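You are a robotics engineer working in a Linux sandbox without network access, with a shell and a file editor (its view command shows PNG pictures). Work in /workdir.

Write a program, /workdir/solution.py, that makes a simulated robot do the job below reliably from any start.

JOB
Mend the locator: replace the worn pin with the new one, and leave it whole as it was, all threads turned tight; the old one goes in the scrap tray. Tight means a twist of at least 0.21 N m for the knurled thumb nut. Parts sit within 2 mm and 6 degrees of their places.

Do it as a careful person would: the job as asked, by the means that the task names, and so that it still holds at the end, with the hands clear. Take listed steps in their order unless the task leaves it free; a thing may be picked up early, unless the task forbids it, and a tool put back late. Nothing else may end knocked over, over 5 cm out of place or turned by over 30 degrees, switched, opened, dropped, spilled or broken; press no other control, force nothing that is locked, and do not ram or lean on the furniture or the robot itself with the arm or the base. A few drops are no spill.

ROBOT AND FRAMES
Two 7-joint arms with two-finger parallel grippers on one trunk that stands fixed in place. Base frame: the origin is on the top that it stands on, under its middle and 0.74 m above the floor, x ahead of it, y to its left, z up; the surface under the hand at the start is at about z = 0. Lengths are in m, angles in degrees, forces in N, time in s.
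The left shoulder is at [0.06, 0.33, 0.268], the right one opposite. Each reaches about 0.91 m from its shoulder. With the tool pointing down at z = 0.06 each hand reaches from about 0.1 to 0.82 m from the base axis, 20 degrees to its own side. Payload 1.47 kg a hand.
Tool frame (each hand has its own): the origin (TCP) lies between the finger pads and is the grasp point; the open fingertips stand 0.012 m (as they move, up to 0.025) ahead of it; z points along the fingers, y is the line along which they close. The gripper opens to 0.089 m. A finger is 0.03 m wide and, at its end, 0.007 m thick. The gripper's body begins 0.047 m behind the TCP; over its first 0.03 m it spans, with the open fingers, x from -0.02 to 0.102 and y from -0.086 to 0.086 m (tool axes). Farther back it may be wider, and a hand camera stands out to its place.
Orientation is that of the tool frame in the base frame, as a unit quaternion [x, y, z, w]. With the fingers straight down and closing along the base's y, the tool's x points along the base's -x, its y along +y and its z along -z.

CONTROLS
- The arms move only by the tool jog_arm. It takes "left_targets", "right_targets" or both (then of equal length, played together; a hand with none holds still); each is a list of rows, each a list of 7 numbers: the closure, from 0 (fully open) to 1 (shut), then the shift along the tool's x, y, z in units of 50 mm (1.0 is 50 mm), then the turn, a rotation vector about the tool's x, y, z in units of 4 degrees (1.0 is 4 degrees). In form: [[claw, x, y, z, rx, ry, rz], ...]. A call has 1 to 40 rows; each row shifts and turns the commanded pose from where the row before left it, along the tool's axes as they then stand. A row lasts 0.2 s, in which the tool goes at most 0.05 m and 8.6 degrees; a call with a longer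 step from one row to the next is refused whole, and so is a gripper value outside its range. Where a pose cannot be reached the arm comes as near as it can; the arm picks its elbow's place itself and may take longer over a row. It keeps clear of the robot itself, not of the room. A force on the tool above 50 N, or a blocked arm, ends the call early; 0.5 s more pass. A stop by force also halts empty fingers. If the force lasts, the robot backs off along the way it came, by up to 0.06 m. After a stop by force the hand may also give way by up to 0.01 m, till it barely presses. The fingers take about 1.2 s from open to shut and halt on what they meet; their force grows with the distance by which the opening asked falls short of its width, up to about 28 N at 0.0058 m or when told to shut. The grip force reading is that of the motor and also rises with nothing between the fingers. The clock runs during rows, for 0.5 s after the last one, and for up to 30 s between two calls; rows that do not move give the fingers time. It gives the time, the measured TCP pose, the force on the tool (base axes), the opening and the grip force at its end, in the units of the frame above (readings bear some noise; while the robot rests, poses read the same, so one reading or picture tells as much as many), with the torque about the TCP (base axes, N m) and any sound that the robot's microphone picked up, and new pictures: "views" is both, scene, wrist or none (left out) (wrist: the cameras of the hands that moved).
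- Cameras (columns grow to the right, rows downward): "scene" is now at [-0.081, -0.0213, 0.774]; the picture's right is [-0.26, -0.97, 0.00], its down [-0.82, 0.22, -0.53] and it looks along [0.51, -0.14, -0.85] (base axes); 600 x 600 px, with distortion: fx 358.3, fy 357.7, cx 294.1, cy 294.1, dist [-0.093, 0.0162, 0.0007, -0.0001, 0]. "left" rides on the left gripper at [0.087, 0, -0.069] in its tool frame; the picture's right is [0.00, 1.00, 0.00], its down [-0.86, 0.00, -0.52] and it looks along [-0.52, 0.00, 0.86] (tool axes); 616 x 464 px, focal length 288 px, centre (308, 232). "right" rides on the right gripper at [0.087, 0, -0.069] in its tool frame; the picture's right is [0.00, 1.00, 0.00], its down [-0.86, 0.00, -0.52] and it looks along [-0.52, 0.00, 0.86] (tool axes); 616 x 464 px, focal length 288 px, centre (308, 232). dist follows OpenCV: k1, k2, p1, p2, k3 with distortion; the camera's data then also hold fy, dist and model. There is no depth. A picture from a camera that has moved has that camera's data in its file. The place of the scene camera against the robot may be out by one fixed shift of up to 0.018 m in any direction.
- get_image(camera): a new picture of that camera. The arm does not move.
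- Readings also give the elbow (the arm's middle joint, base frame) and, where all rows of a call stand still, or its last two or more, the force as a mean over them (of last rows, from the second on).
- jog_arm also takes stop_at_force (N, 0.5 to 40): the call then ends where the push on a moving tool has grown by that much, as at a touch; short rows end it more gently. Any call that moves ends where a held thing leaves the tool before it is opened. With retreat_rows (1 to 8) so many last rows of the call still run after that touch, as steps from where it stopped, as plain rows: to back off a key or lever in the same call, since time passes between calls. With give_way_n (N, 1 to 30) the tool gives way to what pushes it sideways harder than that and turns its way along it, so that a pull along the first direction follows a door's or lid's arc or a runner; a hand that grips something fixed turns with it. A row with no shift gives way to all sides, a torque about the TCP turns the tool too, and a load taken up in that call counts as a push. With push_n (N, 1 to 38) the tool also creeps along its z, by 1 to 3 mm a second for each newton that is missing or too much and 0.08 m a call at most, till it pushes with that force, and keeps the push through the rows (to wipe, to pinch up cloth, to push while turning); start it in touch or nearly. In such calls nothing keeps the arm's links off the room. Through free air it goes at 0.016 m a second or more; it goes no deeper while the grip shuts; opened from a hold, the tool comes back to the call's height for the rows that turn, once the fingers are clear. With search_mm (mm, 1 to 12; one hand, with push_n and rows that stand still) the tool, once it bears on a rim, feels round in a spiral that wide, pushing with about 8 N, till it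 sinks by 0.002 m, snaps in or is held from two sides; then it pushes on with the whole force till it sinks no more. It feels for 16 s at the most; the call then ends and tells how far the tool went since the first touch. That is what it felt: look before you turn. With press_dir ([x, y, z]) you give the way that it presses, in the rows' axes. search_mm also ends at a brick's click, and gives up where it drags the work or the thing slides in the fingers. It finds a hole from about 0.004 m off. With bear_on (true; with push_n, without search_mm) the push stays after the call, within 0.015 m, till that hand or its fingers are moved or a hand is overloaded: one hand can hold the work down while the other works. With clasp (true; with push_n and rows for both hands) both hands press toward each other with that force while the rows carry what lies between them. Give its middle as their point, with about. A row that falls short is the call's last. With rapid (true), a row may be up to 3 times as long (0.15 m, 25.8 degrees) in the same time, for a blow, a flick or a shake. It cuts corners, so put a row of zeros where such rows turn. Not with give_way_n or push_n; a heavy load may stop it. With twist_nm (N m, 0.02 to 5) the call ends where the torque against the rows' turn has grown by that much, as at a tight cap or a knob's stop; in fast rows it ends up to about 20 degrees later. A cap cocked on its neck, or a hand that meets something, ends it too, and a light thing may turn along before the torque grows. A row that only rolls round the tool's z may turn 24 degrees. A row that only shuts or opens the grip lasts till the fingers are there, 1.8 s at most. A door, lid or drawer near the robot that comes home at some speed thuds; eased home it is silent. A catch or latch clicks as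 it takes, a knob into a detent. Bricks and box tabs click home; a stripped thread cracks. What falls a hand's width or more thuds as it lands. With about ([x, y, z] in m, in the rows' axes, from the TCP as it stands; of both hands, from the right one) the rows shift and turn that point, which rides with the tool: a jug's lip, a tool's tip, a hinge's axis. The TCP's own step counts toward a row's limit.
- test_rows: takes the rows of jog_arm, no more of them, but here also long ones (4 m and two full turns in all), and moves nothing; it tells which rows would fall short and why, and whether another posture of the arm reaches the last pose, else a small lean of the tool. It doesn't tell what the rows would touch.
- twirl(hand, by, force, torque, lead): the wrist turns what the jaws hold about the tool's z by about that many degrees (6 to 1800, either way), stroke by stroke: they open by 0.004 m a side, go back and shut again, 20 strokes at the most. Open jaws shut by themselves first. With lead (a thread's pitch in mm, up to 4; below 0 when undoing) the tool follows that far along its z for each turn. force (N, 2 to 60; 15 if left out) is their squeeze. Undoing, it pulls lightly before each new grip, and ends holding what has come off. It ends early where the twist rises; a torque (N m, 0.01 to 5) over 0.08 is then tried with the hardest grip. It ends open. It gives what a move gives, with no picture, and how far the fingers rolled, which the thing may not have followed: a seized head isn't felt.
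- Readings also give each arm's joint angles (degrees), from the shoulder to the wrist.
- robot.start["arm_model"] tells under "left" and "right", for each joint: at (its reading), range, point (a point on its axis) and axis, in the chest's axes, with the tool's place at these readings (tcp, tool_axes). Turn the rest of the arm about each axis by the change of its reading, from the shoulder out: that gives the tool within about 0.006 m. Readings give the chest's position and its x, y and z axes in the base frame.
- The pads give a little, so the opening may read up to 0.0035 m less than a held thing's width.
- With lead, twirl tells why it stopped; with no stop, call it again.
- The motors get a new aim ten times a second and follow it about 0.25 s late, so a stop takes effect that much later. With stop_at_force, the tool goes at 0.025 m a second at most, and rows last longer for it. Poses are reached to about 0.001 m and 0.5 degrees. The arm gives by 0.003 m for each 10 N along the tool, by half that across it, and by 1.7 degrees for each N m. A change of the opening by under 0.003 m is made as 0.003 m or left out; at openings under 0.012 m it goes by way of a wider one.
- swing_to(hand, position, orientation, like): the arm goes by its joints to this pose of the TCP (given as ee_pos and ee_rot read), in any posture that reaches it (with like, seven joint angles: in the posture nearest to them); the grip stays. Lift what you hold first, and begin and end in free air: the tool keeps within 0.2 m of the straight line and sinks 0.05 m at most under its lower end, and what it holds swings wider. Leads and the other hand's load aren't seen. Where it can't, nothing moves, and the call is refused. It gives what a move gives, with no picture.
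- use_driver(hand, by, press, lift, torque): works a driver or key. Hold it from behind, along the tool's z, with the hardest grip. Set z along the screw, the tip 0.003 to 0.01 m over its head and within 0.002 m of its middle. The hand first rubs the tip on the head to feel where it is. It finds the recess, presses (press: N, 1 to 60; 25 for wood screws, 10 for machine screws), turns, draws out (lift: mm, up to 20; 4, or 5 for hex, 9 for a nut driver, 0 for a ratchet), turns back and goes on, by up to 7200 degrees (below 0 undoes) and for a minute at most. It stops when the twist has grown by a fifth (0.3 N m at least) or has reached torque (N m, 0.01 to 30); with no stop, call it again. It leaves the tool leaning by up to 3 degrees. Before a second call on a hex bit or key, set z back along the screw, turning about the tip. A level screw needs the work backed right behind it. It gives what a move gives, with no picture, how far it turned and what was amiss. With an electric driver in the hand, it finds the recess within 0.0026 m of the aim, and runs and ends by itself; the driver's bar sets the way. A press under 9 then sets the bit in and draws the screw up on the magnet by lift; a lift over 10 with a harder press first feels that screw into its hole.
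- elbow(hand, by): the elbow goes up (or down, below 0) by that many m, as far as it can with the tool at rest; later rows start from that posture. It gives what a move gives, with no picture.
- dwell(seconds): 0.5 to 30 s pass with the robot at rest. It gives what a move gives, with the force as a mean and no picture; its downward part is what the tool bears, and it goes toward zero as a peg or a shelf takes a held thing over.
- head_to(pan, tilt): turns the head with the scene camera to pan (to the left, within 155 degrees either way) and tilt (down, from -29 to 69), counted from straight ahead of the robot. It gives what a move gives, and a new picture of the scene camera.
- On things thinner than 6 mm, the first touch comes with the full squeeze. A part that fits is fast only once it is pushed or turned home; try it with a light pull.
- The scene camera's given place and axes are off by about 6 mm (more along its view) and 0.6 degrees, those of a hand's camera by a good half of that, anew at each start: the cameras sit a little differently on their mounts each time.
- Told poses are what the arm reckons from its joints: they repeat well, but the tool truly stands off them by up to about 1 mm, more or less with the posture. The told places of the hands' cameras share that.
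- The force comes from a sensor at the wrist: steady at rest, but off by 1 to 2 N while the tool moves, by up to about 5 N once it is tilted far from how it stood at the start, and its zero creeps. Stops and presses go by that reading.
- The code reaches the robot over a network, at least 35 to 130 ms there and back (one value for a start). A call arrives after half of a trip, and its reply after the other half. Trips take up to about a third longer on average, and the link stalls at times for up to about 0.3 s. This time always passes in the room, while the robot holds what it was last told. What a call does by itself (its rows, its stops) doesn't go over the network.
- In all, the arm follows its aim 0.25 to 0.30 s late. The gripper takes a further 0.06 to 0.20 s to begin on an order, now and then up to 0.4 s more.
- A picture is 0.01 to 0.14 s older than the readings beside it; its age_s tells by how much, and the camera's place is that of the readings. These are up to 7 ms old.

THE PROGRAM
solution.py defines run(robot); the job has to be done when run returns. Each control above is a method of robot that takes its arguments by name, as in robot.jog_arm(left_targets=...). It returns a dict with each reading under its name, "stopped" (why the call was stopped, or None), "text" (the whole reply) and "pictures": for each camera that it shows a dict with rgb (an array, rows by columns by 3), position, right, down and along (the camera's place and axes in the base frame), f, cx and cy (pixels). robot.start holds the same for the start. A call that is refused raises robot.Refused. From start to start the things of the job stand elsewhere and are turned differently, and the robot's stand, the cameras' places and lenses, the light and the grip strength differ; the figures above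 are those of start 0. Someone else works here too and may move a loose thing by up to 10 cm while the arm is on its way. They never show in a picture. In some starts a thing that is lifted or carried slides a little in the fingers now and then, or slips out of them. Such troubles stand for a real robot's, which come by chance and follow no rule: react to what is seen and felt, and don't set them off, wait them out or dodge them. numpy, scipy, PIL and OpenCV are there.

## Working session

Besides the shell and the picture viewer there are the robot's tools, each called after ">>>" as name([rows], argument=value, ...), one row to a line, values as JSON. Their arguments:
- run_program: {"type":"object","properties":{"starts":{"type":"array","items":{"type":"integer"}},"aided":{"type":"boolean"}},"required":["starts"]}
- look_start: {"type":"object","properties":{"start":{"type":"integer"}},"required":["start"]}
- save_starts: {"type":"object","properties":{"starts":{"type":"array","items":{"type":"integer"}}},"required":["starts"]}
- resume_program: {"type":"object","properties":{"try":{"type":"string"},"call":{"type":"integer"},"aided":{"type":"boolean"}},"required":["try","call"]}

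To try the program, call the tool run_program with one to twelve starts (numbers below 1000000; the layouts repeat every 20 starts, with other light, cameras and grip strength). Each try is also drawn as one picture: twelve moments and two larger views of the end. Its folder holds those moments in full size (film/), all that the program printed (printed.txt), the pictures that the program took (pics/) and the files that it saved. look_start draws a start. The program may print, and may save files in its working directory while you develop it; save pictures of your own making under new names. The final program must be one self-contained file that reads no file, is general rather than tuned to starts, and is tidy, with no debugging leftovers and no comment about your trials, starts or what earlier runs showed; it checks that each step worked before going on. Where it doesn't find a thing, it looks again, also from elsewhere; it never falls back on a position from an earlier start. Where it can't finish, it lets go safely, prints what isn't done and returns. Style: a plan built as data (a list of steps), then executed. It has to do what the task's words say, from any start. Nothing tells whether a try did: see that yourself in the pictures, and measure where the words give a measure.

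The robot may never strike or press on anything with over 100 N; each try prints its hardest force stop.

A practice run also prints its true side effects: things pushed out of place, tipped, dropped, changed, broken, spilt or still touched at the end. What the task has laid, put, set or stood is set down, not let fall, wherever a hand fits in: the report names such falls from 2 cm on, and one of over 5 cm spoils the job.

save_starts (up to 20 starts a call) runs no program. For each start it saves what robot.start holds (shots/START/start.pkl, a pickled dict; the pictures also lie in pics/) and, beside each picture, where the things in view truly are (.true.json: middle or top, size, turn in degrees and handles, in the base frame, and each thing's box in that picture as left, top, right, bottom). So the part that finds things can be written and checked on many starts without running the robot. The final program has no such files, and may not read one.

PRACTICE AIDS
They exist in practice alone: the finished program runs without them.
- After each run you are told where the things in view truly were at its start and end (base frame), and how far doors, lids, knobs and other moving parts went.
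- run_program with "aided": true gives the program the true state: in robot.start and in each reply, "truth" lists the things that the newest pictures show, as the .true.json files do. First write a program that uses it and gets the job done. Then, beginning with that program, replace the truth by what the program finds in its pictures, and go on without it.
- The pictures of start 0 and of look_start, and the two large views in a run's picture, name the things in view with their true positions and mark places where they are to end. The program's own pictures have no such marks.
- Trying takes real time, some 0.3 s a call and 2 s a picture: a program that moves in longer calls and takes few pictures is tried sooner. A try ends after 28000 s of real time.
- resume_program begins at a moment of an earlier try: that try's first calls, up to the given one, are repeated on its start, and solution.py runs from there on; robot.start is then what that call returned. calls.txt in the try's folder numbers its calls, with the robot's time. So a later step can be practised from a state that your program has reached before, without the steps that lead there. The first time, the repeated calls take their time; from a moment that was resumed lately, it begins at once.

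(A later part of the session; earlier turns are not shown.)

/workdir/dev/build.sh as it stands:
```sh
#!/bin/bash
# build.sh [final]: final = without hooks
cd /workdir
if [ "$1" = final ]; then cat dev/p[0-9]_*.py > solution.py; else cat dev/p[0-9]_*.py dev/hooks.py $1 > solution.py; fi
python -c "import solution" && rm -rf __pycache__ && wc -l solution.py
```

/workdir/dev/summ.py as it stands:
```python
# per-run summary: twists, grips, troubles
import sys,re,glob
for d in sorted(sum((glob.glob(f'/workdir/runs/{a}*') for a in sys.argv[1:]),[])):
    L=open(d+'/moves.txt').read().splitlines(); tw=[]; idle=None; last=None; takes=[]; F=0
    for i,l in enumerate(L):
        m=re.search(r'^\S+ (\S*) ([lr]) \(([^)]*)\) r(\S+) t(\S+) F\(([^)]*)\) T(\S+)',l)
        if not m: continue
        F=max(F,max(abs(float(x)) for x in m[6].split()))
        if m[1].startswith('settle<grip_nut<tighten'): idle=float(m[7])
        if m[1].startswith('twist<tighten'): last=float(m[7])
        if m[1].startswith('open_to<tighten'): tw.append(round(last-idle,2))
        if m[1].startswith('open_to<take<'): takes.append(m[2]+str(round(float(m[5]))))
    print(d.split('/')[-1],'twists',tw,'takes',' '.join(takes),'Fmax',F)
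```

>>> run_program(starts=[5020,5021,5022,5023,5024,5025,5026,5027,5028,5029,5030,5031])

```text
start 5020: the program ran to its end; ended at 772 s after 489 calls; force stops 0; side effects: none; picture: runs/051_start5020/film.png
truly, at the start (base frame, m): new pin middle [0.34, 0.15, 0.053], turned -90.0 degrees; blue keeper plate middle [0.285, -0.05, 0.11], turned -90.0 degrees; black rest block middle [0.285, -0.05, 0.127], turned -90.0 degrees; knurled thumb nut middle [0.285, -0.008, 0.141], turned -90.0 degrees; knurled thumb nut middle [0.285, -0.092, 0.141], turned -90.0 degrees; worn pin middle [0.285, -0.05, 0.124], turned -90.0 degrees; loc scrap top [0.408, -0.337, 0.004], turned -126.0 degrees; leaflet middle [0.543, 0.077, 0.133], turned -91.0 degrees; scrap tray middle [0.408, -0.337, 0.018], turned -126.0 degrees
truly, at the end (base frame, m): new pin middle [0.285, -0.05, 0.124], turned -133.0 degrees; blue keeper plate middle [0.285, -0.05, 0.11], turned -90.0 degrees; black rest block middle [0.285, -0.051, 0.127], turned -90.0 degrees; knurled thumb nut middle [0.285, -0.008, 0.141], turned 0.0 degrees; knurled thumb nut middle [0.285, -0.092, 0.141], turned 28.0 degrees; worn pin middle [0.407, -0.332, 0.013], turned -25.0 degrees; loc scrap top [0.408, -0.337, 0.004], turned -126.0 degrees; scrap tray middle [0.408, -0.337, 0.018], turned -126.0 degrees
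The locator is mended: second nut at 0.39 N m, first nut at 0.39 N m

start 5021: the program ran to its end; ended at 843 s after 493 calls; force stops 0; side effects: none; picture: runs/051_start5021/film.png
truly, at the start (base frame, m): new pin middle [0.39, 0.25, 0.053], turned -90.0 degrees; blue keeper plate middle [0.335, 0.05, 0.11], turned -90.0 degrees; black rest block middle [0.335, 0.05, 0.127], turned -90.0 degrees; knurled thumb nut middle [0.335, 0.092, 0.141], turned -90.0 degrees; knurled thumb nut middle [0.335, 0.008, 0.141], turned -90.0 degrees; worn pin middle [0.335, 0.05, 0.124], turned -90.0 degrees; loc scrap top [0.434, -0.244, 0.004], turned -74.0 degrees; leaflet middle [0.582, 0.127, 0.133], turned -91.0 degrees; scrap tray middle [0.434, -0.244, 0.018], turned -74.0 degrees
truly, at the end (base frame, m): new pin middle [0.335, 0.05, 0.124], turned -90.0 degrees; blue keeper plate middle [0.335, 0.051, 0.11], turned -90.0 degrees; black rest block middle [0.334, 0.05, 0.127], turned -90.0 degrees; knurled thumb nut middle [0.335, 0.092, 0.141], turned 23.0 degrees; knurled thumb nut middle [0.335, 0.008, 0.141], turned -25.0 degrees; scrap tray middle [0.434, -0.244, 0.018], turned -74.0 degrees
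The locator is mended: second nut at 0.36 N m, first nut at 0.37 N m

start 5022: the program ran to its end; ended at 813 s after 491 calls; force stops 0; side effects: none; picture: runs/051_start5022/film.png
truly, at the start (base frame, m): new pin middle [0.34, 0.35, 0.053], turned -90.0 degrees; blue keeper plate middle [0.285, 0.15, 0.11], turned -90.0 degrees; black rest block middle [0.285, 0.15, 0.127], turned -90.0 degrees; knurled thumb nut middle [0.285, 0.192, 0.141], turned -90.0 degrees; knurled thumb nut middle [0.285, 0.108, 0.141], turned -90.0 degrees; worn pin middle [0.285, 0.15, 0.124], turned -90.0 degrees; loc scrap top [0.266, -0.116, 0.004], turned -120.0 degrees; leaflet middle [0.608, 0.158, 0.133], turned -95.0 degrees; scrap tray middle [0.266, -0.116, 0.018], turned -120.0 degrees
truly, at the end (base frame, m): new pin middle [0.285, 0.15, 0.124], turned -120.0 degrees; blue keeper plate middle [0.285, 0.151, 0.11], turned -90.0 degrees; black rest block middle [0.285, 0.15, 0.127], turned -90.0 degrees; knurled thumb nut middle [0.285, 0.192, 0.141], turned -33.0 degrees; knurled thumb nut middle [0.285, 0.108, 0.141], turned -51.0 degrees; worn pin middle [0.268, -0.114, 0.013], turned -161.0 degrees; loc scrap top [0.266, -0.116, 0.004], turned -120.0 degrees
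The locator is mended: second nut at 0.36 N m, first nut at 0.33 N m

start 5023: the program ran to its end; ended at 786 s after 483 calls; force stops 0; side effects: none; picture: runs/051_start5023/film.png
truly, at the start (base frame, m): new pin middle [0.29, 0.35, 0.053], turned -90.0 degrees; blue keeper plate middle [0.235, 0.15, 0.11], turned -90.0 degrees; black rest block middle [0.235, 0.15, 0.127], turned -90.0 degrees; knurled thumb nut middle [0.235, 0.192, 0.141], turned -90.0 degrees; knurled thumb nut middle [0.235, 0.108, 0.141], turned -90.0 degrees; worn pin middle [0.235, 0.15, 0.124], turned -90.0 degrees; loc scrap top [0.284, -0.124, 0.004], turned -112.0 degrees; leaflet middle [0.538, 0.198, 0.133], turned -103.0 degrees; scrap tray middle [0.284, -0.124, 0.018], turned -112.0 degrees
truly, at the end (base frame, m): new pin middle [0.235, 0.15, 0.124], turned -150.0 degrees; blue keeper plate middle [0.235, 0.15, 0.11], turned -90.0 degrees; black rest block middle [0.235, 0.15, 0.127], turned -90.0 degrees; knurled thumb nut middle [0.235, 0.192, 0.141], turned -33.0 degrees; knurled thumb nut middle [0.235, 0.108, 0.141], turned -33.0 degrees; worn pin middle [0.289, -0.127, 0.013], turned 56.0 degrees; loc scrap top [0.284, -0.124, 0.004], turned -112.0 degrees
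The locator is mended: second nut at 0.38 N m, first nut at 0.38 N m

start 5024: the program ran to its end; ended at 787 s after 486 calls; force stops 0; side effects: none; picture: runs/051_start5024/film.png
truly, at the start (base frame, m): new pin middle [0.34, 0.2, 0.053], turned -90.0 degrees; blue keeper plate middle [0.285, 0.0, 0.11], turned -90.0 degrees; black rest block middle [0.285, 0.0, 0.127], turned -90.0 degrees; knurled thumb nut middle [0.285, 0.042, 0.141], turned -90.0 degrees; knurled thumb nut middle [0.285, -0.042, 0.141], turned -90.0 degrees; worn pin middle [0.285, 0.0, 0.124], turned -90.0 degrees; loc scrap top [0.444, -0.267, 0.004], turned -112.0 degrees; leaflet middle [0.499, 0.129, 0.133], turned -80.0 degrees; scrap tray middle [0.444, -0.267, 0.018], turned -112.0 degrees
truly, at the end (base frame, m): new pin middle [0.285, 0.0, 0.124], turned -105.0 degrees; blue keeper plate middle [0.284, 0.0, 0.11], turned -90.0 degrees; black rest block middle [0.285, 0.0, 0.127], turned -90.0 degrees; knurled thumb nut middle [0.285, 0.042, 0.141], turned -6.0 degrees; knurled thumb nut middle [0.285, -0.042, 0.141], turned 24.0 degrees; worn pin middle [0.439, -0.268, 0.013], turned -1.0 degrees; loc scrap top [0.444, -0.267, 0.004], turned -112.0 degrees; scrap tray middle [0.444, -0.267, 0.018], turned -112.0 degrees
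The locator is mended: second nut at 0.35 N m, first nut at 0.40 N m

start 5025: the program ran to its end; ended at 757 s after 482 calls; force stops 0; side effects: none; picture: runs/051_start5025/film.png
truly, at the start (base frame, m): new pin middle [0.39, 0.3, 0.053], turned -90.0 degrees; blue keeper plate middle [0.335, 0.1, 0.11], turned -90.0 degrees; black rest block middle [0.335, 0.1, 0.127], turned -90.0 degrees; knurled thumb nut middle [0.335, 0.142, 0.141], turned -90.0 degrees; knurled thumb nut middle [0.335, 0.058, 0.141], turned -90.0 degrees; worn pin middle [0.335, 0.1, 0.124], turned -90.0 degrees; loc scrap top [0.527, -0.144, 0.004], turned -113.0 degrees; leaflet middle [0.548, 0.211, 0.133], turned -95.0 degrees
truly, at the end (base frame, m): new pin middle [0.335, 0.1, 0.124], turned -105.0 degrees; blue keeper plate middle [0.335, 0.101, 0.11], turned -90.0 degrees; black rest block middle [0.335, 0.1, 0.127], turned -90.0 degrees; knurled thumb nut middle [0.335, 0.142, 0.141], turned 26.0 degrees; knurled thumb nut middle [0.335, 0.058, 0.141], turned -2.0 degrees; worn pin middle [0.52, -0.144, 0.013], turned -3.0 degrees
The locator is mended: second nut at 0.40 N m, first nut at 0.39 N m

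start 5026: the program ran to its end; ended at 757 s after 490 calls; force stops 0; side effects: none; picture: runs/051_start5026/film.png
truly, at the start (base frame, m): new pin middle [0.29, 0.35, 0.053], turned -90.0 degrees; blue keeper plate middle [0.235, 0.15, 0.11], turned -90.0 degrees; black rest block middle [0.235, 0.15, 0.127], turned -90.0 degrees; knurled thumb nut middle [0.235, 0.192, 0.141], turned -90.0 degrees; knurled thumb nut middle [0.235, 0.108, 0.141], turned -90.0 degrees; worn pin middle [0.235, 0.15, 0.124], turned -90.0 degrees; loc scrap top [0.253, -0.157, 0.004], turned -116.0 degrees; leaflet middle [0.512, 0.19, 0.133], turned -87.0 degrees
truly, at the end (base frame, m): new pin middle [0.235, 0.15, 0.124], turned -76.0 degrees; blue keeper plate middle [0.235, 0.151, 0.11], turned -90.0 degrees; black rest block middle [0.235, 0.15, 0.127], turned -90.0 degrees; knurled thumb nut middle [0.235, 0.192, 0.141], turned -41.0 degrees; knurled thumb nut middle [0.235, 0.108, 0.141], turned -67.0 degrees; worn pin middle [0.257, -0.157, 0.013], turned -159.0 degrees; loc scrap top [0.253, -0.157, 0.004], turned -116.0 degrees
The locator is mended: second nut at 0.39 N m, first nut at 0.40 N m

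start 5027: the program ran to its end; ended at 815 s after 524 calls; force stops 0; side effects: none; picture: runs/051_start5027/film.png
truly, at the start (base frame, m): new pin middle [0.34, 0.15, 0.053], turned -90.0 degrees; blue keeper plate middle [0.285, -0.05, 0.11], turned -90.0 degrees; black rest block middle [0.285, -0.05, 0.127], turned -90.0 degrees; knurled thumb nut middle [0.285, -0.008, 0.141], turned -90.0 degrees; knurled thumb nut middle [0.285, -0.092, 0.141], turned -90.0 degrees; worn pin middle [0.285, -0.05, 0.124], turned -90.0 degrees; loc scrap top [0.293, -0.265, 0.004], turned -99.0 degrees; leaflet middle [0.623, 0.033, 0.133], turned -88.0 degrees; scrap tray middle [0.293, -0.265, 0.018], turned -99.0 degrees
truly, at the end (base frame, m): new pin middle [0.285, -0.05, 0.124], turned -141.0 degrees; blue keeper plate middle [0.285, -0.05, 0.11], turned -90.0 degrees; black rest block middle [0.285, -0.05, 0.127], turned -90.0 degrees; knurled thumb nut middle [0.285, -0.008, 0.141], turned -173.0 degrees; knurled thumb nut middle [0.285, -0.092, 0.141], turned -30.0 degrees; worn pin middle [0.299, -0.266, 0.013], turned 159.0 degrees; loc scrap top [0.293, -0.265, 0.004], turned -99.0 degrees; scrap tray middle [0.293, -0.265, 0.018], turned -99.0 degrees
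screw on the second nut: the right hand lost what it held
The locator is mended: second nut at 0.45 N m, first nut at 0.33 N m

start 5028: the program ran to its end; ended at 745 s after 486 calls; force stops 0; side effects: none; picture: runs/051_start5028/film.png
truly, at the start (base frame, m): new pin middle [0.29, 0.15, 0.053], turned -90.0 degrees; blue keeper plate middle [0.235, -0.05, 0.11], turned -90.0 degrees; black rest block middle [0.235, -0.05, 0.127], turned -90.0 degrees; knurled thumb nut middle [0.235, -0.008, 0.141], turned -90.0 degrees; knurled thumb nut middle [0.235, -0.092, 0.141], turned -90.0 degrees; worn pin middle [0.235, -0.05, 0.124], turned -90.0 degrees; loc scrap top [0.325, -0.33, 0.004], turned -76.0 degrees; leaflet middle [0.547, -0.151, 0.133], turned -98.0 degrees; scrap tray middle [0.325, -0.33, 0.018], turned -76.0 degrees
truly, at the end (base frame, m): new pin middle [0.235, -0.05, 0.124], turned -135.0 degrees; blue keeper plate middle [0.235, -0.05, 0.11], turned -90.0 degrees; black rest block middle [0.235, -0.05, 0.127], turned -90.0 degrees; knurled thumb nut middle [0.235, -0.008, 0.141], turned -10.0 degrees; knurled thumb nut middle [0.235, -0.092, 0.141], turned -12.0 degrees; worn pin middle [0.326, -0.331, 0.014], turned 177.0 degrees; loc scrap top [0.325, -0.33, 0.004], turned -76.0 degrees; scrap tray middle [0.325, -0.33, 0.018], turned -76.0 degrees
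The locator is mended: second nut at 0.36 N m, first nut at 0.34 N m

start 5029: the program ran to its end; ended at 852 s after 500 calls; force stops 0; side effects: none; picture: runs/051_start5029/film.png
truly, at the start (base frame, m): new pin middle [0.39, 0.3, 0.053], turned -90.0 degrees; blue keeper plate middle [0.335, 0.1, 0.11], turned -90.0 degrees; black rest block middle [0.335, 0.1, 0.127], turned -90.0 degrees; knurled thumb nut middle [0.335, 0.142, 0.141], turned -90.0 degrees; knurled thumb nut middle [0.335, 0.058, 0.141], turned -90.0 degrees; worn pin middle [0.335, 0.1, 0.124], turned -90.0 degrees; loc scrap top [0.322, -0.096, 0.004], turned -116.0 degrees; leaflet middle [0.574, 0.178, 0.133], turned -85.0 degrees; scrap tray middle [0.322, -0.096, 0.018], turned -116.0 degrees
truly, at the end (base frame, m): new pin middle [0.335, 0.1, 0.124], turned -105.0 degrees; blue keeper plate middle [0.335, 0.1, 0.11], turned -90.0 degrees; black rest block middle [0.335, 0.1, 0.127], turned -90.0 degrees; knurled thumb nut middle [0.335, 0.142, 0.141], turned 16.0 degrees; knurled thumb nut middle [0.335, 0.058, 0.141], turned -2.0 degrees; worn pin middle [0.319, -0.101, 0.014], turned 41.0 degrees; loc scrap top [0.322, -0.096, 0.004], turned -116.0 degrees
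take off the second nut: the right hand lost what it held
The locator is mended: second nut at 0.33 N m, first nut at 0.33 N m

start 5030: the program ran to its end; ended at 876 s after 561 calls; force stops 0; side effects: none; picture: runs/051_start5030/film.png
truly, at the start (base frame, m): new pin middle [0.39, 0.25, 0.053], turned -90.0 degrees; blue keeper plate middle [0.335, 0.05, 0.11], turned -90.0 degrees; black rest block middle [0.335, 0.05, 0.127], turned -90.0 degrees; knurled thumb nut middle [0.335, 0.092, 0.141], turned -90.0 degrees; knurled thumb nut middle [0.335, 0.008, 0.141], turned -90.0 degrees; worn pin middle [0.335, 0.05, 0.124], turned -90.0 degrees; loc scrap top [0.344, -0.192, 0.004], turned -56.0 degrees; leaflet middle [0.607, -0.02, 0.133], turned -92.0 degrees; scrap tray middle [0.344, -0.192, 0.018], turned -56.0 degrees
truly, at the end (base frame, m): new pin middle [0.335, 0.05, 0.124], turned -96.0 degrees; blue keeper plate middle [0.335, 0.05, 0.11], turned -90.0 degrees; black rest block middle [0.335, 0.05, 0.127], turned -90.0 degrees; knurled thumb nut middle [0.335, 0.092, 0.141], turned 133.0 degrees; knurled thumb nut middle [0.335, 0.008, 0.141], turned -22.0 degrees; worn pin middle [0.342, -0.193, 0.013], turned 53.0 degrees; loc scrap top [0.344, -0.192, 0.004], turned -56.0 degrees
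take off the second nut: the right hand lost what it held
The locator is mended: second nut at 0.39 N m, first nut at 0.37 N m

start 5031: the program ran to its end; ended at 797 s after 502 calls; force stops 0; side effects: none; picture: runs/051_start5031/film.png
truly, at the start (base frame, m): new pin middle [0.34, 0.35, 0.053], turned -90.0 degrees; blue keeper plate middle [0.285, 0.15, 0.11], turned -90.0 degrees; black rest block middle [0.285, 0.15, 0.127], turned -90.0 degrees; knurled thumb nut middle [0.285, 0.192, 0.141], turned -90.0 degrees; knurled thumb nut middle [0.285, 0.108, 0.141], turned -90.0 degrees; worn pin middle [0.285, 0.15, 0.124], turned -90.0 degrees; loc scrap top [0.428, -0.113, 0.004], turned -75.0 degrees; scrap tray middle [0.428, -0.113, 0.018], turned -75.0 degrees; leaflet middle [0.569, 0.238, 0.133], turned -88.0 degrees
truly, at the end (base frame, m): new pin middle [0.285, 0.15, 0.124], turned -120.0 degrees; blue keeper plate middle [0.285, 0.151, 0.11], turned -90.0 degrees; black rest block middle [0.285, 0.15, 0.127], turned -90.0 degrees; knurled thumb nut middle [0.285, 0.192, 0.141], turned -6.0 degrees; knurled thumb nut middle [0.285, 0.108, 0.141], turned -15.0 degrees; worn pin middle [0.433, -0.111, 0.014], turned -155.0 degrees; loc scrap top [0.428, -0.113, 0.004], turned -75.0 degrees
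The locator is mended: second nut at 0.39 N m, first nut at 0.39 N m
```

View /workdir/runs/051_start5021/film.png

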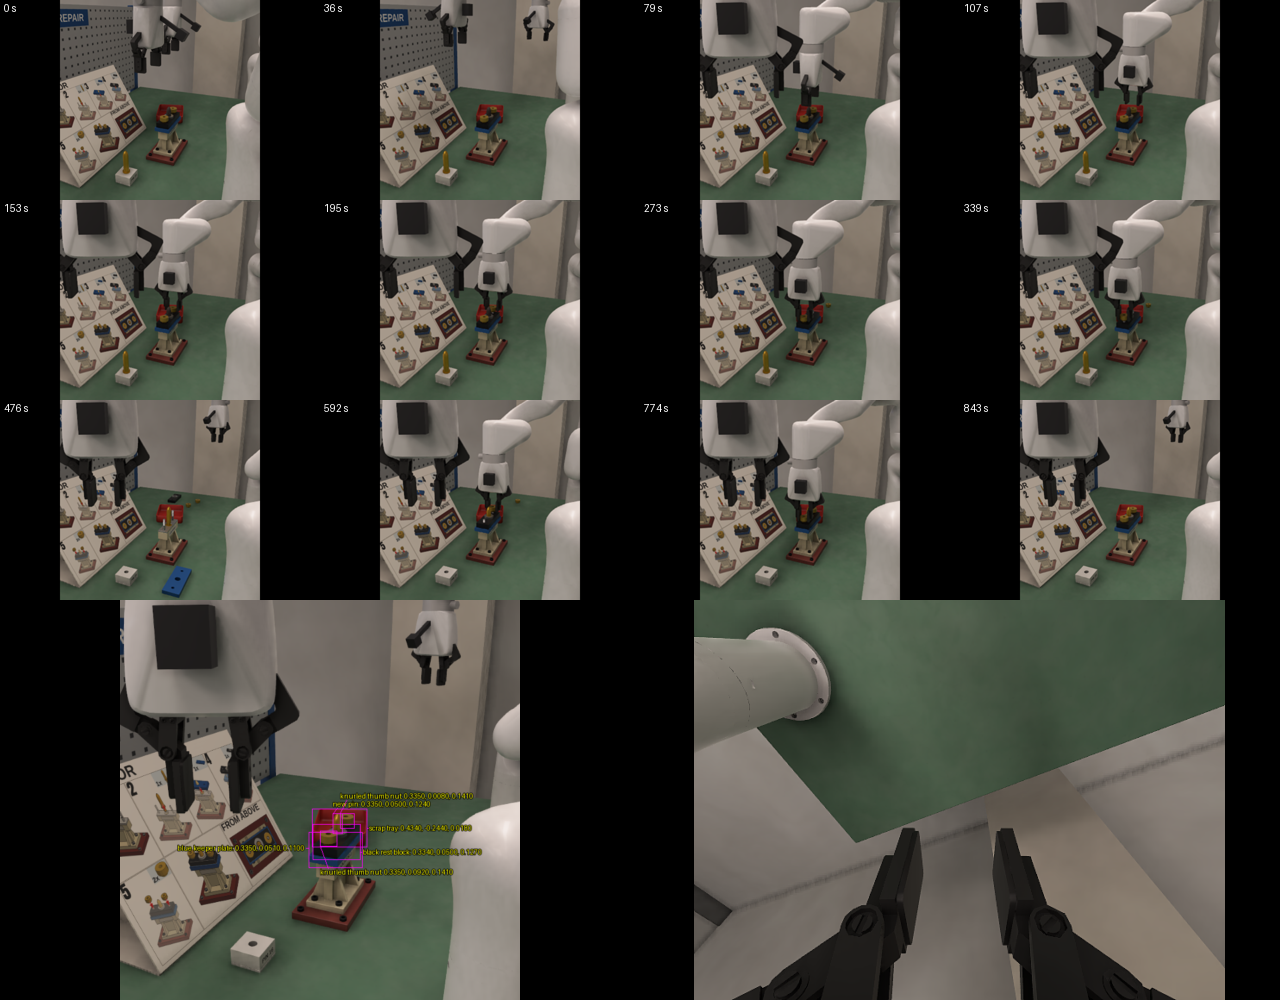

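```bash
cd /workdir; python dev/summ.py 051; grep -c grope runs/051*/moves.txt | tr '\n' ' '; grep -n "still lies" -A8 runs/051_start5021/moves.txt | cut -c1-140
```

```text
051_start5020 twists [0.38, 0.39, 0.39] takes r0 r0 r-30 r0 r0 r0 r0 r0 Fmax 9.1
051_start5021 twists [0.35, 0.36, 0.37] takes r0 r0 r-30 l0 r0 r0 r0 r0 Fmax 9.6
051_start5022 twists [0.33, 0.36, 0.33] takes r0 r0 r-30 l0 r0 r0 r0 r0 Fmax 8.6
051_start5023 twists [0.37, 0.38, 0.38] takes r0 r0 r-30 l-15 r0 r0 r0 r0 Fmax 10.6
051_start5024 twists [0.38, 0.35, 0.4] takes r0 r0 r-30 r-15 r0 r0 r0 r0 Fmax 9.1
051_start5025 twists [0.35, 0.4, 0.39] takes r0 r0 r-30 l0 r0 r0 r0 r0 Fmax 10.3
051_start5026 twists [0.44, 0.39, 0.4] takes r0 r0 r-30 r0 r0 r0 r0 r0 Fmax 10.0
051_start5027 twists [0.35, 0.45, 0.33] takes r0 r0 r-30 r0 r0 r0 r0 r0 r0 Fmax 9.1
051_start5028 twists [0.4, 0.36, 0.34] takes r0 r0 r-30 r0 r0 r0 r0 r0 Fmax 10.0
051_start5029 twists [0.39, 0.33, 0.33] takes r0 r0 r-30 l0 r0 r0 r0 r0 Fmax 9.6
051_start5030 twists [0.39, 0.39, 0.37] takes r0 r0 r-30 l0 r0 r0 r0 r15 r-30 r0 Fmax 10.7
051_start5031 twists [0.38, 0.39, 0.39] takes r0 r0 r-30 l0 r0 r0 r0 r0 Fmax 9.5
runs/051_start5020/moves.txt:2 runs/051_start5021/moves.txt:1 runs/051_start5022/moves.txt:0 runs/051_start5023/moves.txt:1 runs/051_start5024/moves.txt:1 runs/051_start5025/moves.txt:0 runs/051_start5026/moves.txt:1 runs/051_start5027/moves.txt:0 runs/051_start5028/moves.txt:0 runs/051_start5029/moves.txt:0 runs/051_start5030/moves.txt:1 runs/051_start5031/moves.txt:1 531:[836] ===== make sure that the worn pin still lies in the tray calls 490
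532-[838] travel<shows_in_tray<scrap r (434.9 -243.4 159.8) r96.5 t0.0 F(0.0 -0.2 -0.2) T-0.03 w35.3 q(10 -11 3 141 1 50 -71)  
533-[838] VIEW 62 find_tray<shows_in_tray<scrap
534-[838] TRAY True 0.87 (434.1 -243.5 -0.0) yaw106.2 up(0.00 0.00 1.00)
535-[838] ===== take the hands clear calls 492
536-[843] park<withdraw r (281.2 -480.1 359.8) r113.9 t-0.1 F(-0.1 -0.1 -0.1) T-0.03 w35.3 q(-6 -43 -17 130 -12 92 -85)  
```

View /workdir/runs/051_start5021/v062.png

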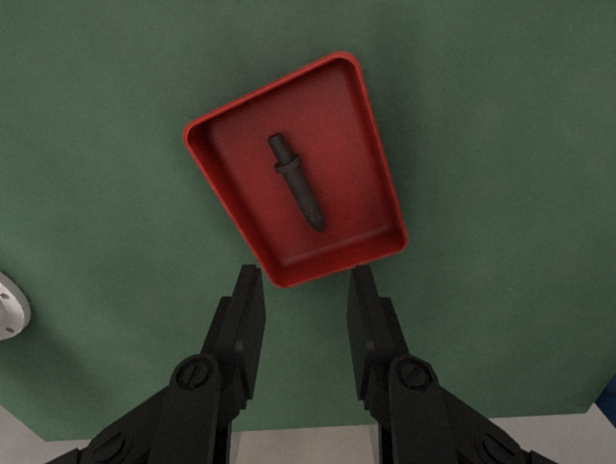

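```bash
cd /workdir; cat dev/drops2.py; dev/build.sh dev/drops2.py
```

```text
# ======== DEV: induced drops while lifting or hovering over the seat
_RNG=[None]; _EP={'part':None,'kind':None,'z':None,'drops':0}
def _djog(s,rows,_j=Hand.jog,**kw):
    if _RNG[0] is None: _RNG[0]=np.random.default_rng(int(np.asarray(s.robot.start['pictures']['scene']['rgb']).sum()) if s.robot.start.get('pictures') else 1)
    R=_RNG[0]
    if not s.part:
        if not s.parked and _EP['part'] and not _EP['part'].hand: _EP['part']=None
        return _j(s,rows,**kw)
    if _EP['part'] is not s.part:
        on=R.random()<((.3 if s.part.is_bar else .6) if _EP["drops"]<4 else 0)
        _EP.update(part=s.part,kind=on and ('lift' if R.random()<.6 else 'hover'),z=s.aim.at[2]+R.uniform(.012,.07))
    if not _EP['kind'] or 'push_n' in kw or 'twist_nm' in kw: return _j(s,rows,**kw)
    c=1-(s.part.width+.006)/FULL_OPENING; who=_who(4)
    if _EP['kind']=='lift':
        p=s.aim; k=None
        for i,r in enumerate(rows):
            p=compose(p,Pose(Rotation.from_rotvec(np.array(r[4:])*4,degrees=True).as_matrix(),np.array(r[1:4])*.05))
            if p.at[2]>_EP['z']: k=i; break
        if k is None: return _j(s,rows,**kw)
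        _j(s,rows[:k+1],**kw)
    else:
        if not ('settle<put_on' in who or 'settle<start_nut' in who): return _j(s,rows,**kw)
        if R.random()<.5: _j(s,rows,**kw)
    _EP['kind']=None; _EP['drops']+=1
    _j(s,[[c,0,0,0,0,0,0]]*4); _j(s,[[c,0,0,-.1,0,0,0]]*3); _j(s,[[1.,0,0,0,0,0,0]]); s.adopt_pose()
    _log('DROPPED',s.part.name,_f(s.pose.at*1000,0),_who(4)); raise Trouble(f'(induced) drop of {s.part.name}')
Hand.jog=_djog
1792 solution.py
```

>>> run_program(starts=[5032,5033,5034,5035,5036,5037,5038,5039], aided=true)

```text
start 5032: the program ran to its end; ended at 1015 s after 651 calls; force stops 0; side effects: none; picture: runs/052_start5032/film.png
truly, at the start (base frame, m): new pin middle [0.29, 0.2, 0.053], turned -90.0 degrees; blue keeper plate middle [0.235, 0.0, 0.11], turned -90.0 degrees; black rest block middle [0.235, 0.0, 0.127], turned -90.0 degrees; knurled thumb nut middle [0.235, 0.042, 0.141], turned -90.0 degrees; knurled thumb nut middle [0.235, -0.042, 0.141], turned -90.0 degrees; worn pin middle [0.235, 0.0, 0.124], turned -90.0 degrees; loc scrap top [0.316, -0.292, 0.004], turned -65.0 degrees; scrap tray middle [0.316, -0.292, 0.018], turned -65.0 degrees; leaflet middle [0.538, -0.029, 0.133], turned -96.0 degrees
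truly, at the end (base frame, m): new pin middle [0.235, 0.0, 0.124], turned -132.0 degrees; blue keeper plate middle [0.235, 0.0, 0.11], turned -90.0 degrees; black rest block middle [0.235, 0.0, 0.127], turned -90.0 degrees; knurled thumb nut middle [0.235, 0.042, 0.141], turned -38.0 degrees; knurled thumb nut middle [0.235, -0.042, 0.141], turned -35.0 degrees; worn pin middle [0.321, -0.287, 0.014], turned 56.0 degrees; loc scrap top [0.317, -0.293, 0.004], turned -65.0 degrees; scrap tray middle [0.317, -0.293, 0.018], turned -65.0 degrees
take off the first nut: (induced) drop of first nut
lay the worn pin in the scrap tray: (induced) drop of worn pin
fit the new pin: (induced) drop of new pin
screw on the first nut: (induced) drop of first nut
The locator is mended: second nut at 0.36 N m, first nut at 0.43 N m

start 5033: the program ran to its end; ended at 967 s after 600 calls; force stops 0; side effects: none; picture: runs/052_start5033/film.png
truly, at the start (base frame, m): new pin middle [0.39, 0.25, 0.053], turned -90.0 degrees; blue keeper plate middle [0.335, 0.05, 0.11], turned -90.0 degrees; black rest block middle [0.335, 0.05, 0.127], turned -90.0 degrees; knurled thumb nut middle [0.335, 0.092, 0.141], turned -90.0 degrees; knurled thumb nut middle [0.335, 0.008, 0.141], turned -90.0 degrees; worn pin middle [0.335, 0.05, 0.124], turned -90.0 degrees; loc scrap top [0.435, -0.191, 0.004], turned -110.0 degrees; leaflet middle [0.594, 0.149, 0.133], turned -81.0 degrees; scrap tray middle [0.435, -0.191, 0.018], turned -110.0 degrees
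truly, at the end (base frame, m): new pin middle [0.335, 0.05, 0.124], turned -95.0 degrees; blue keeper plate middle [0.335, 0.05, 0.11], turned -90.0 degrees; black rest block middle [0.335, 0.05, 0.127], turned -90.0 degrees; knurled thumb nut middle [0.335, 0.092, 0.141], turned -178.0 degrees; knurled thumb nut middle [0.335, 0.008, 0.141], turned -38.0 degrees; worn pin middle [0.432, -0.188, 0.013], turned -8.0 degrees; loc scrap top [0.435, -0.19, 0.004], turned -110.0 degrees
fit the new pin: (induced) drop of new pin
fit the keeper plate: (induced) drop of keeper plate
fit the keeper plate: (induced) drop of keeper plate
screw on the second nut: (induced) drop of second nut
The locator is mended: second nut at 0.34 N m, first nut at 0.44 N m

start 5034: the program ran to its end; ended at 957 s after 581 calls; force stops 0; side effects: none; picture: runs/052_start5034/film.png
truly, at the start (base frame, m): new pin middle [0.34, 0.2, 0.053], turned -90.0 degrees; blue keeper plate middle [0.285, 0.0, 0.11], turned -90.0 degrees; black rest block middle [0.285, 0.0, 0.127], turned -90.0 degrees; knurled thumb nut middle [0.285, 0.042, 0.141], turned -90.0 degrees; knurled thumb nut middle [0.285, -0.042, 0.141], turned -90.0 degrees; worn pin middle [0.285, 0.0, 0.124], turned -90.0 degrees; loc scrap top [0.269, -0.2, 0.004], turned -59.0 degrees; scrap tray middle [0.269, -0.2, 0.018], turned -59.0 degrees; leaflet middle [0.583, 0.071, 0.133], turned -92.0 degrees
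truly, at the end (base frame, m): new pin middle [0.285, 0.0, 0.124], turned -135.0 degrees; blue keeper plate middle [0.285, 0.0, 0.11], turned -90.0 degrees; black rest block middle [0.286, 0.0, 0.127], turned -90.0 degrees; knurled thumb nut middle [0.285, 0.042, 0.141], turned -57.0 degrees; knurled thumb nut middle [0.285, -0.042, 0.141], turned -5.0 degrees; worn pin middle [0.267, -0.204, 0.013], turned 50.0 degrees; loc scrap top [0.269, -0.2, 0.004], turned -59.0 degrees; scrap tray middle [0.269, -0.2, 0.018], turned -59.0 degrees
take off the rest block: (induced) drop of rest block
take off the rest block: (induced) drop of rest block
take off the keeper plate: (induced) drop of keeper plate
take off the keeper plate: (induced) drop of keeper plate
The locator is mended: second nut at 0.38 N m, first nut at 0.41 N m

start 5035: the program ran to its end; ended at 1601 s after 840 calls; force stops 0; side effects: loc nut1 on the floor; picture: runs/052_start5035/film.png
truly, at the start (base frame, m): new pin middle [0.34, 0.2, 0.053], turned -90.0 degrees; blue keeper plate middle [0.285, 0.0, 0.11], turned -90.0 degrees; black rest block middle [0.285, 0.0, 0.127], turned -90.0 degrees; knurled thumb nut middle [0.285, 0.042, 0.141], turned -90.0 degrees; knurled thumb nut middle [0.285, -0.042, 0.141], turned -90.0 degrees; worn pin middle [0.285, 0.0, 0.124], turned -90.0 degrees; loc scrap top [0.28, -0.243, 0.004], turned -91.0 degrees; leaflet middle [0.507, 0.129, 0.133], turned -92.0 degrees; scrap tray middle [0.28, -0.243, 0.018], turned -91.0 degrees
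truly, at the end (base frame, m): new pin middle [0.34, 0.2, 0.053], turned -90.0 degrees; blue keeper plate middle [0.285, 0.0, 0.11], turned -90.0 degrees; black rest block middle [0.285, 0.0, 0.127], turned -90.0 degrees; knurled thumb nut middle [0.285, 0.042, 0.141], turned -90.0 degrees; worn pin middle [0.285, 0.0, 0.124], turned -90.0 degrees; loc scrap top [0.28, -0.243, 0.004], turned -91.0 degrees; scrap tray middle [0.28, -0.243, 0.018], turned -91.0 degrees
take off the first nut: (induced) drop of first nut
take off the first nut: the first nut was not found
take off the first nut: the first nut was not found
take off the first nut: the first nut was not found
take off the first nut: the first nut was not found
take off the first nut: the first nut was not found
take off the first nut: the first nut was not found
take off the first nut: the first nut was not found
Not done: take off the first nut; take off the second nut; take off the rest block; take off the keeper plate; lay the worn pin in the scrap tray; fit the new pin; fit the keeper plate; fit the rest block; screw on the first nut; screw on the second nut; make sure that the first nut is still tight; make sure that the worn pin still lies in the tray; take the hands clear

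start 5036: the program ran to its end; ended at 855 s after 542 calls; force stops 0; side effects: none; picture: runs/052_start5036/film.png
truly, at the start (base frame, m): new pin middle [0.39, 0.25, 0.053], turned -90.0 degrees; blue keeper plate middle [0.335, 0.05, 0.11], turned -90.0 degrees; black rest block middle [0.335, 0.05, 0.127], turned -90.0 degrees; knurled thumb nut middle [0.335, 0.092, 0.141], turned -90.0 degrees; knurled thumb nut middle [0.335, 0.008, 0.141], turned -90.0 degrees; worn pin middle [0.335, 0.05, 0.124], turned -90.0 degrees; loc scrap top [0.317, -0.174, 0.004], turned -58.0 degrees; scrap tray middle [0.317, -0.174, 0.018], turned -58.0 degrees; leaflet middle [0.625, 0.019, 0.133], turned -89.0 degrees
truly, at the end (base frame, m): new pin middle [0.335, 0.05, 0.124], turned -80.0 degrees; blue keeper plate middle [0.335, 0.05, 0.11], turned -89.0 degrees; black rest block middle [0.335, 0.049, 0.127], turned -90.0 degrees; knurled thumb nut middle [0.335, 0.092, 0.141], turned 49.0 degrees; knurled thumb nut middle [0.335, 0.008, 0.141], turned -4.0 degrees; worn pin middle [0.315, -0.174, 0.014], turned -167.0 degrees; loc scrap top [0.317, -0.174, 0.004], turned -58.0 degrees
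fit the new pin: (induced) drop of new pin
fit the keeper plate: (induced) drop of keeper plate
The locator is mended: second nut at 0.31 N m, first nut at 0.34 N m

start 5037: the program ran to its end; ended at 959 s after 643 calls; force stops 0; side effects: none; picture: runs/052_start5037/film.png
truly, at the start (base frame, m): new pin middle [0.34, 0.2, 0.053], turned -90.0 degrees; blue keeper plate middle [0.285, 0.0, 0.11], turned -90.0 degrees; black rest block middle [0.285, 0.0, 0.127], turned -90.0 degrees; knurled thumb nut middle [0.285, 0.042, 0.141], turned -90.0 degrees; knurled thumb nut middle [0.285, -0.042, 0.141], turned -90.0 degrees; worn pin middle [0.285, 0.0, 0.124], turned -90.0 degrees; loc scrap top [0.342, -0.211, 0.004], turned -90.0 degrees; leaflet middle [0.578, -0.036, 0.133], turned -100.0 degrees; scrap tray middle [0.342, -0.211, 0.018], turned -90.0 degrees
truly, at the end (base frame, m): new pin middle [0.285, 0.0, 0.124], turned -135.0 degrees; blue keeper plate middle [0.286, 0.0, 0.11], turned -90.0 degrees; black rest block middle [0.285, -0.001, 0.127], turned -90.0 degrees; knurled thumb nut middle [0.285, 0.042, 0.141], turned -53.0 degrees; knurled thumb nut middle [0.285, -0.042, 0.141], turned 68.0 degrees; worn pin middle [0.338, -0.211, 0.013], turned 20.0 degrees; loc scrap top [0.341, -0.211, 0.004], turned -90.0 degrees; scrap tray middle [0.341, -0.211, 0.018], turned -90.0 degrees
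take off the first nut: (induced) drop of first nut
fit the new pin: (induced) drop of new pin
screw on the first nut: (induced) drop of first nut
screw on the first nut: (induced) drop of first nut
The locator is mended: second nut at 0.36 N m, first nut at 0.35 N m

start 5038: the program ran to its end; ended at 926 s after 619 calls; force stops 0; side effects: none; picture: runs/052_start5038/film.png
truly, at the start (base frame, m): new pin middle [0.39, 0.25, 0.053], turned -90.0 degrees; blue keeper plate middle [0.335, 0.05, 0.11], turned -90.0 degrees; black rest block middle [0.335, 0.05, 0.127], turned -90.0 degrees; knurled thumb nut middle [0.335, 0.092, 0.141], turned -90.0 degrees; knurled thumb nut middle [0.335, 0.008, 0.141], turned -90.0 degrees; worn pin middle [0.335, 0.05, 0.124], turned -90.0 degrees; loc scrap top [0.298, -0.168, 0.004], turned -105.0 degrees; scrap tray middle [0.298, -0.168, 0.018], turned -105.0 degrees
truly, at the end (base frame, m): new pin middle [0.335, 0.05, 0.124], turned -89.0 degrees; blue keeper plate middle [0.335, 0.051, 0.11], turned -90.0 degrees; black rest block middle [0.335, 0.05, 0.127], turned -90.0 degrees; knurled thumb nut middle [0.335, 0.092, 0.141], turned 13.0 degrees; knurled thumb nut middle [0.335, 0.008, 0.141], turned 95.0 degrees; worn pin middle [0.298, -0.169, 0.013], turned 32.0 degrees; loc scrap top [0.297, -0.167, 0.004], turned -106.0 degrees
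take off the first nut: (induced) drop of first nut
fit the rest block: (induced) drop of rest block
fit the rest block: (induced) drop of rest block
screw on the first nut: (induced) drop of first nut
The locator is mended: second nut at 0.42 N m, first nut at 0.43 N m

start 5039: the program ran to its end; ended at 1163 s after 778 calls; force stops 0; side effects: none; picture: runs/052_start5039/film.png
truly, at the start (base frame, m): new pin middle [0.34, 0.35, 0.053], turned -90.0 degrees; blue keeper plate middle [0.285, 0.15, 0.11], turned -90.0 degrees; black rest block middle [0.285, 0.15, 0.127], turned -90.0 degrees; knurled thumb nut middle [0.285, 0.192, 0.141], turned -90.0 degrees; knurled thumb nut middle [0.285, 0.108, 0.141], turned -90.0 degrees; worn pin middle [0.285, 0.15, 0.124], turned -90.0 degrees; loc scrap top [0.257, -0.088, 0.004], turned -118.0 degrees; leaflet middle [0.56, 0.095, 0.133], turned -91.0 degrees; scrap tray middle [0.257, -0.088, 0.018], turned -118.0 degrees
truly, at the end (base frame, m): new pin middle [0.285, 0.15, 0.124], turned -34.0 degrees; blue keeper plate middle [0.285, 0.15, 0.11], turned -89.0 degrees; black rest block middle [0.285, 0.149, 0.127], turned -89.0 degrees; knurled thumb nut middle [0.285, 0.192, 0.141], turned -35.0 degrees; knurled thumb nut middle [0.285, 0.108, 0.141], turned -59.0 degrees; worn pin middle [0.255, -0.088, 0.013], turned 3.0 degrees; loc scrap top [0.257, -0.088, 0.004], turned -118.0 degrees
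lay the worn pin in the scrap tray: (induced) drop of worn pin
fit the new pin: (induced) drop of new pin
fit the new pin: the fingers met something on their way to the new pin
fit the new pin: (induced) drop of new pin
fit the new pin: (induced) drop of new pin
The locator is mended: second nut at 0.42 N m, first nut at 0.37 N m
```

```bash
cd /workdir; dev/build.sh final; python /tmp/lint.py | grep -v "{'self'}"; md5sum solution.py; cp solution.py dev/final_b.py.txt; grep -n -i -E "open\(|import os|truth|hook|DEV|debug|trial|start [0-9]|earlier|runs?\b" solution.py | head; grep -n "print(" solution.py
```

```text
1662 solution.py
triple blank []
eefdd9a4aa9bbb8da2edffee2c971384  solution.py
379:        def cost(trial):
380:            miss = np.concatenate(misses(trial, edges))
381:            return np.r_[trial, weights * miss / np.sqrt(1 + (3 * miss / reach) ** 2) ** 0.75]
383:        scaled = least_squares(cost, scaled, max_nfev=15, jac=lambda trial: approx_fprime(trial, cost, 1e-4)).x
1655:def run(robot):
751:        self.by_robot = np.any([self.footprint(piece, 0.12) for piece in ROBOT], axis=0)
785:    def footprint(self, points, margin=0.0):
793:            body, rim = self.footprint(points), self.footprint(points, 0.04) & ~self.footprint(points)
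849:            heights[self.chart.footprint(apply(pose, pieces[0]), 0.025)] = 0
851:            heights[self.chart.footprint(apply(part.pose, part.corners), 0.015)] = 0
856:                heights = np.maximum(heights, self.chart.footprint(points) * points[:, 2].max())
858:                heights[self.chart.footprint(apply(pose, TRAY_INSIDE), 0.005)] = TRAY_FLOOR
1091:            near &= ~self.chart.footprint(apply(self.leaflet, LEAFLET[0]))
1651:            print(f"{step.aim}: {trouble}")
1660:            print("Not done: " + "; ".join(left.aim for left in PLAN[number:]))
1662:    print("The locator is mended: " + ", ".join(f"{name} at {twist:.2f} N m" for name, twist in job.twists.items()))
```

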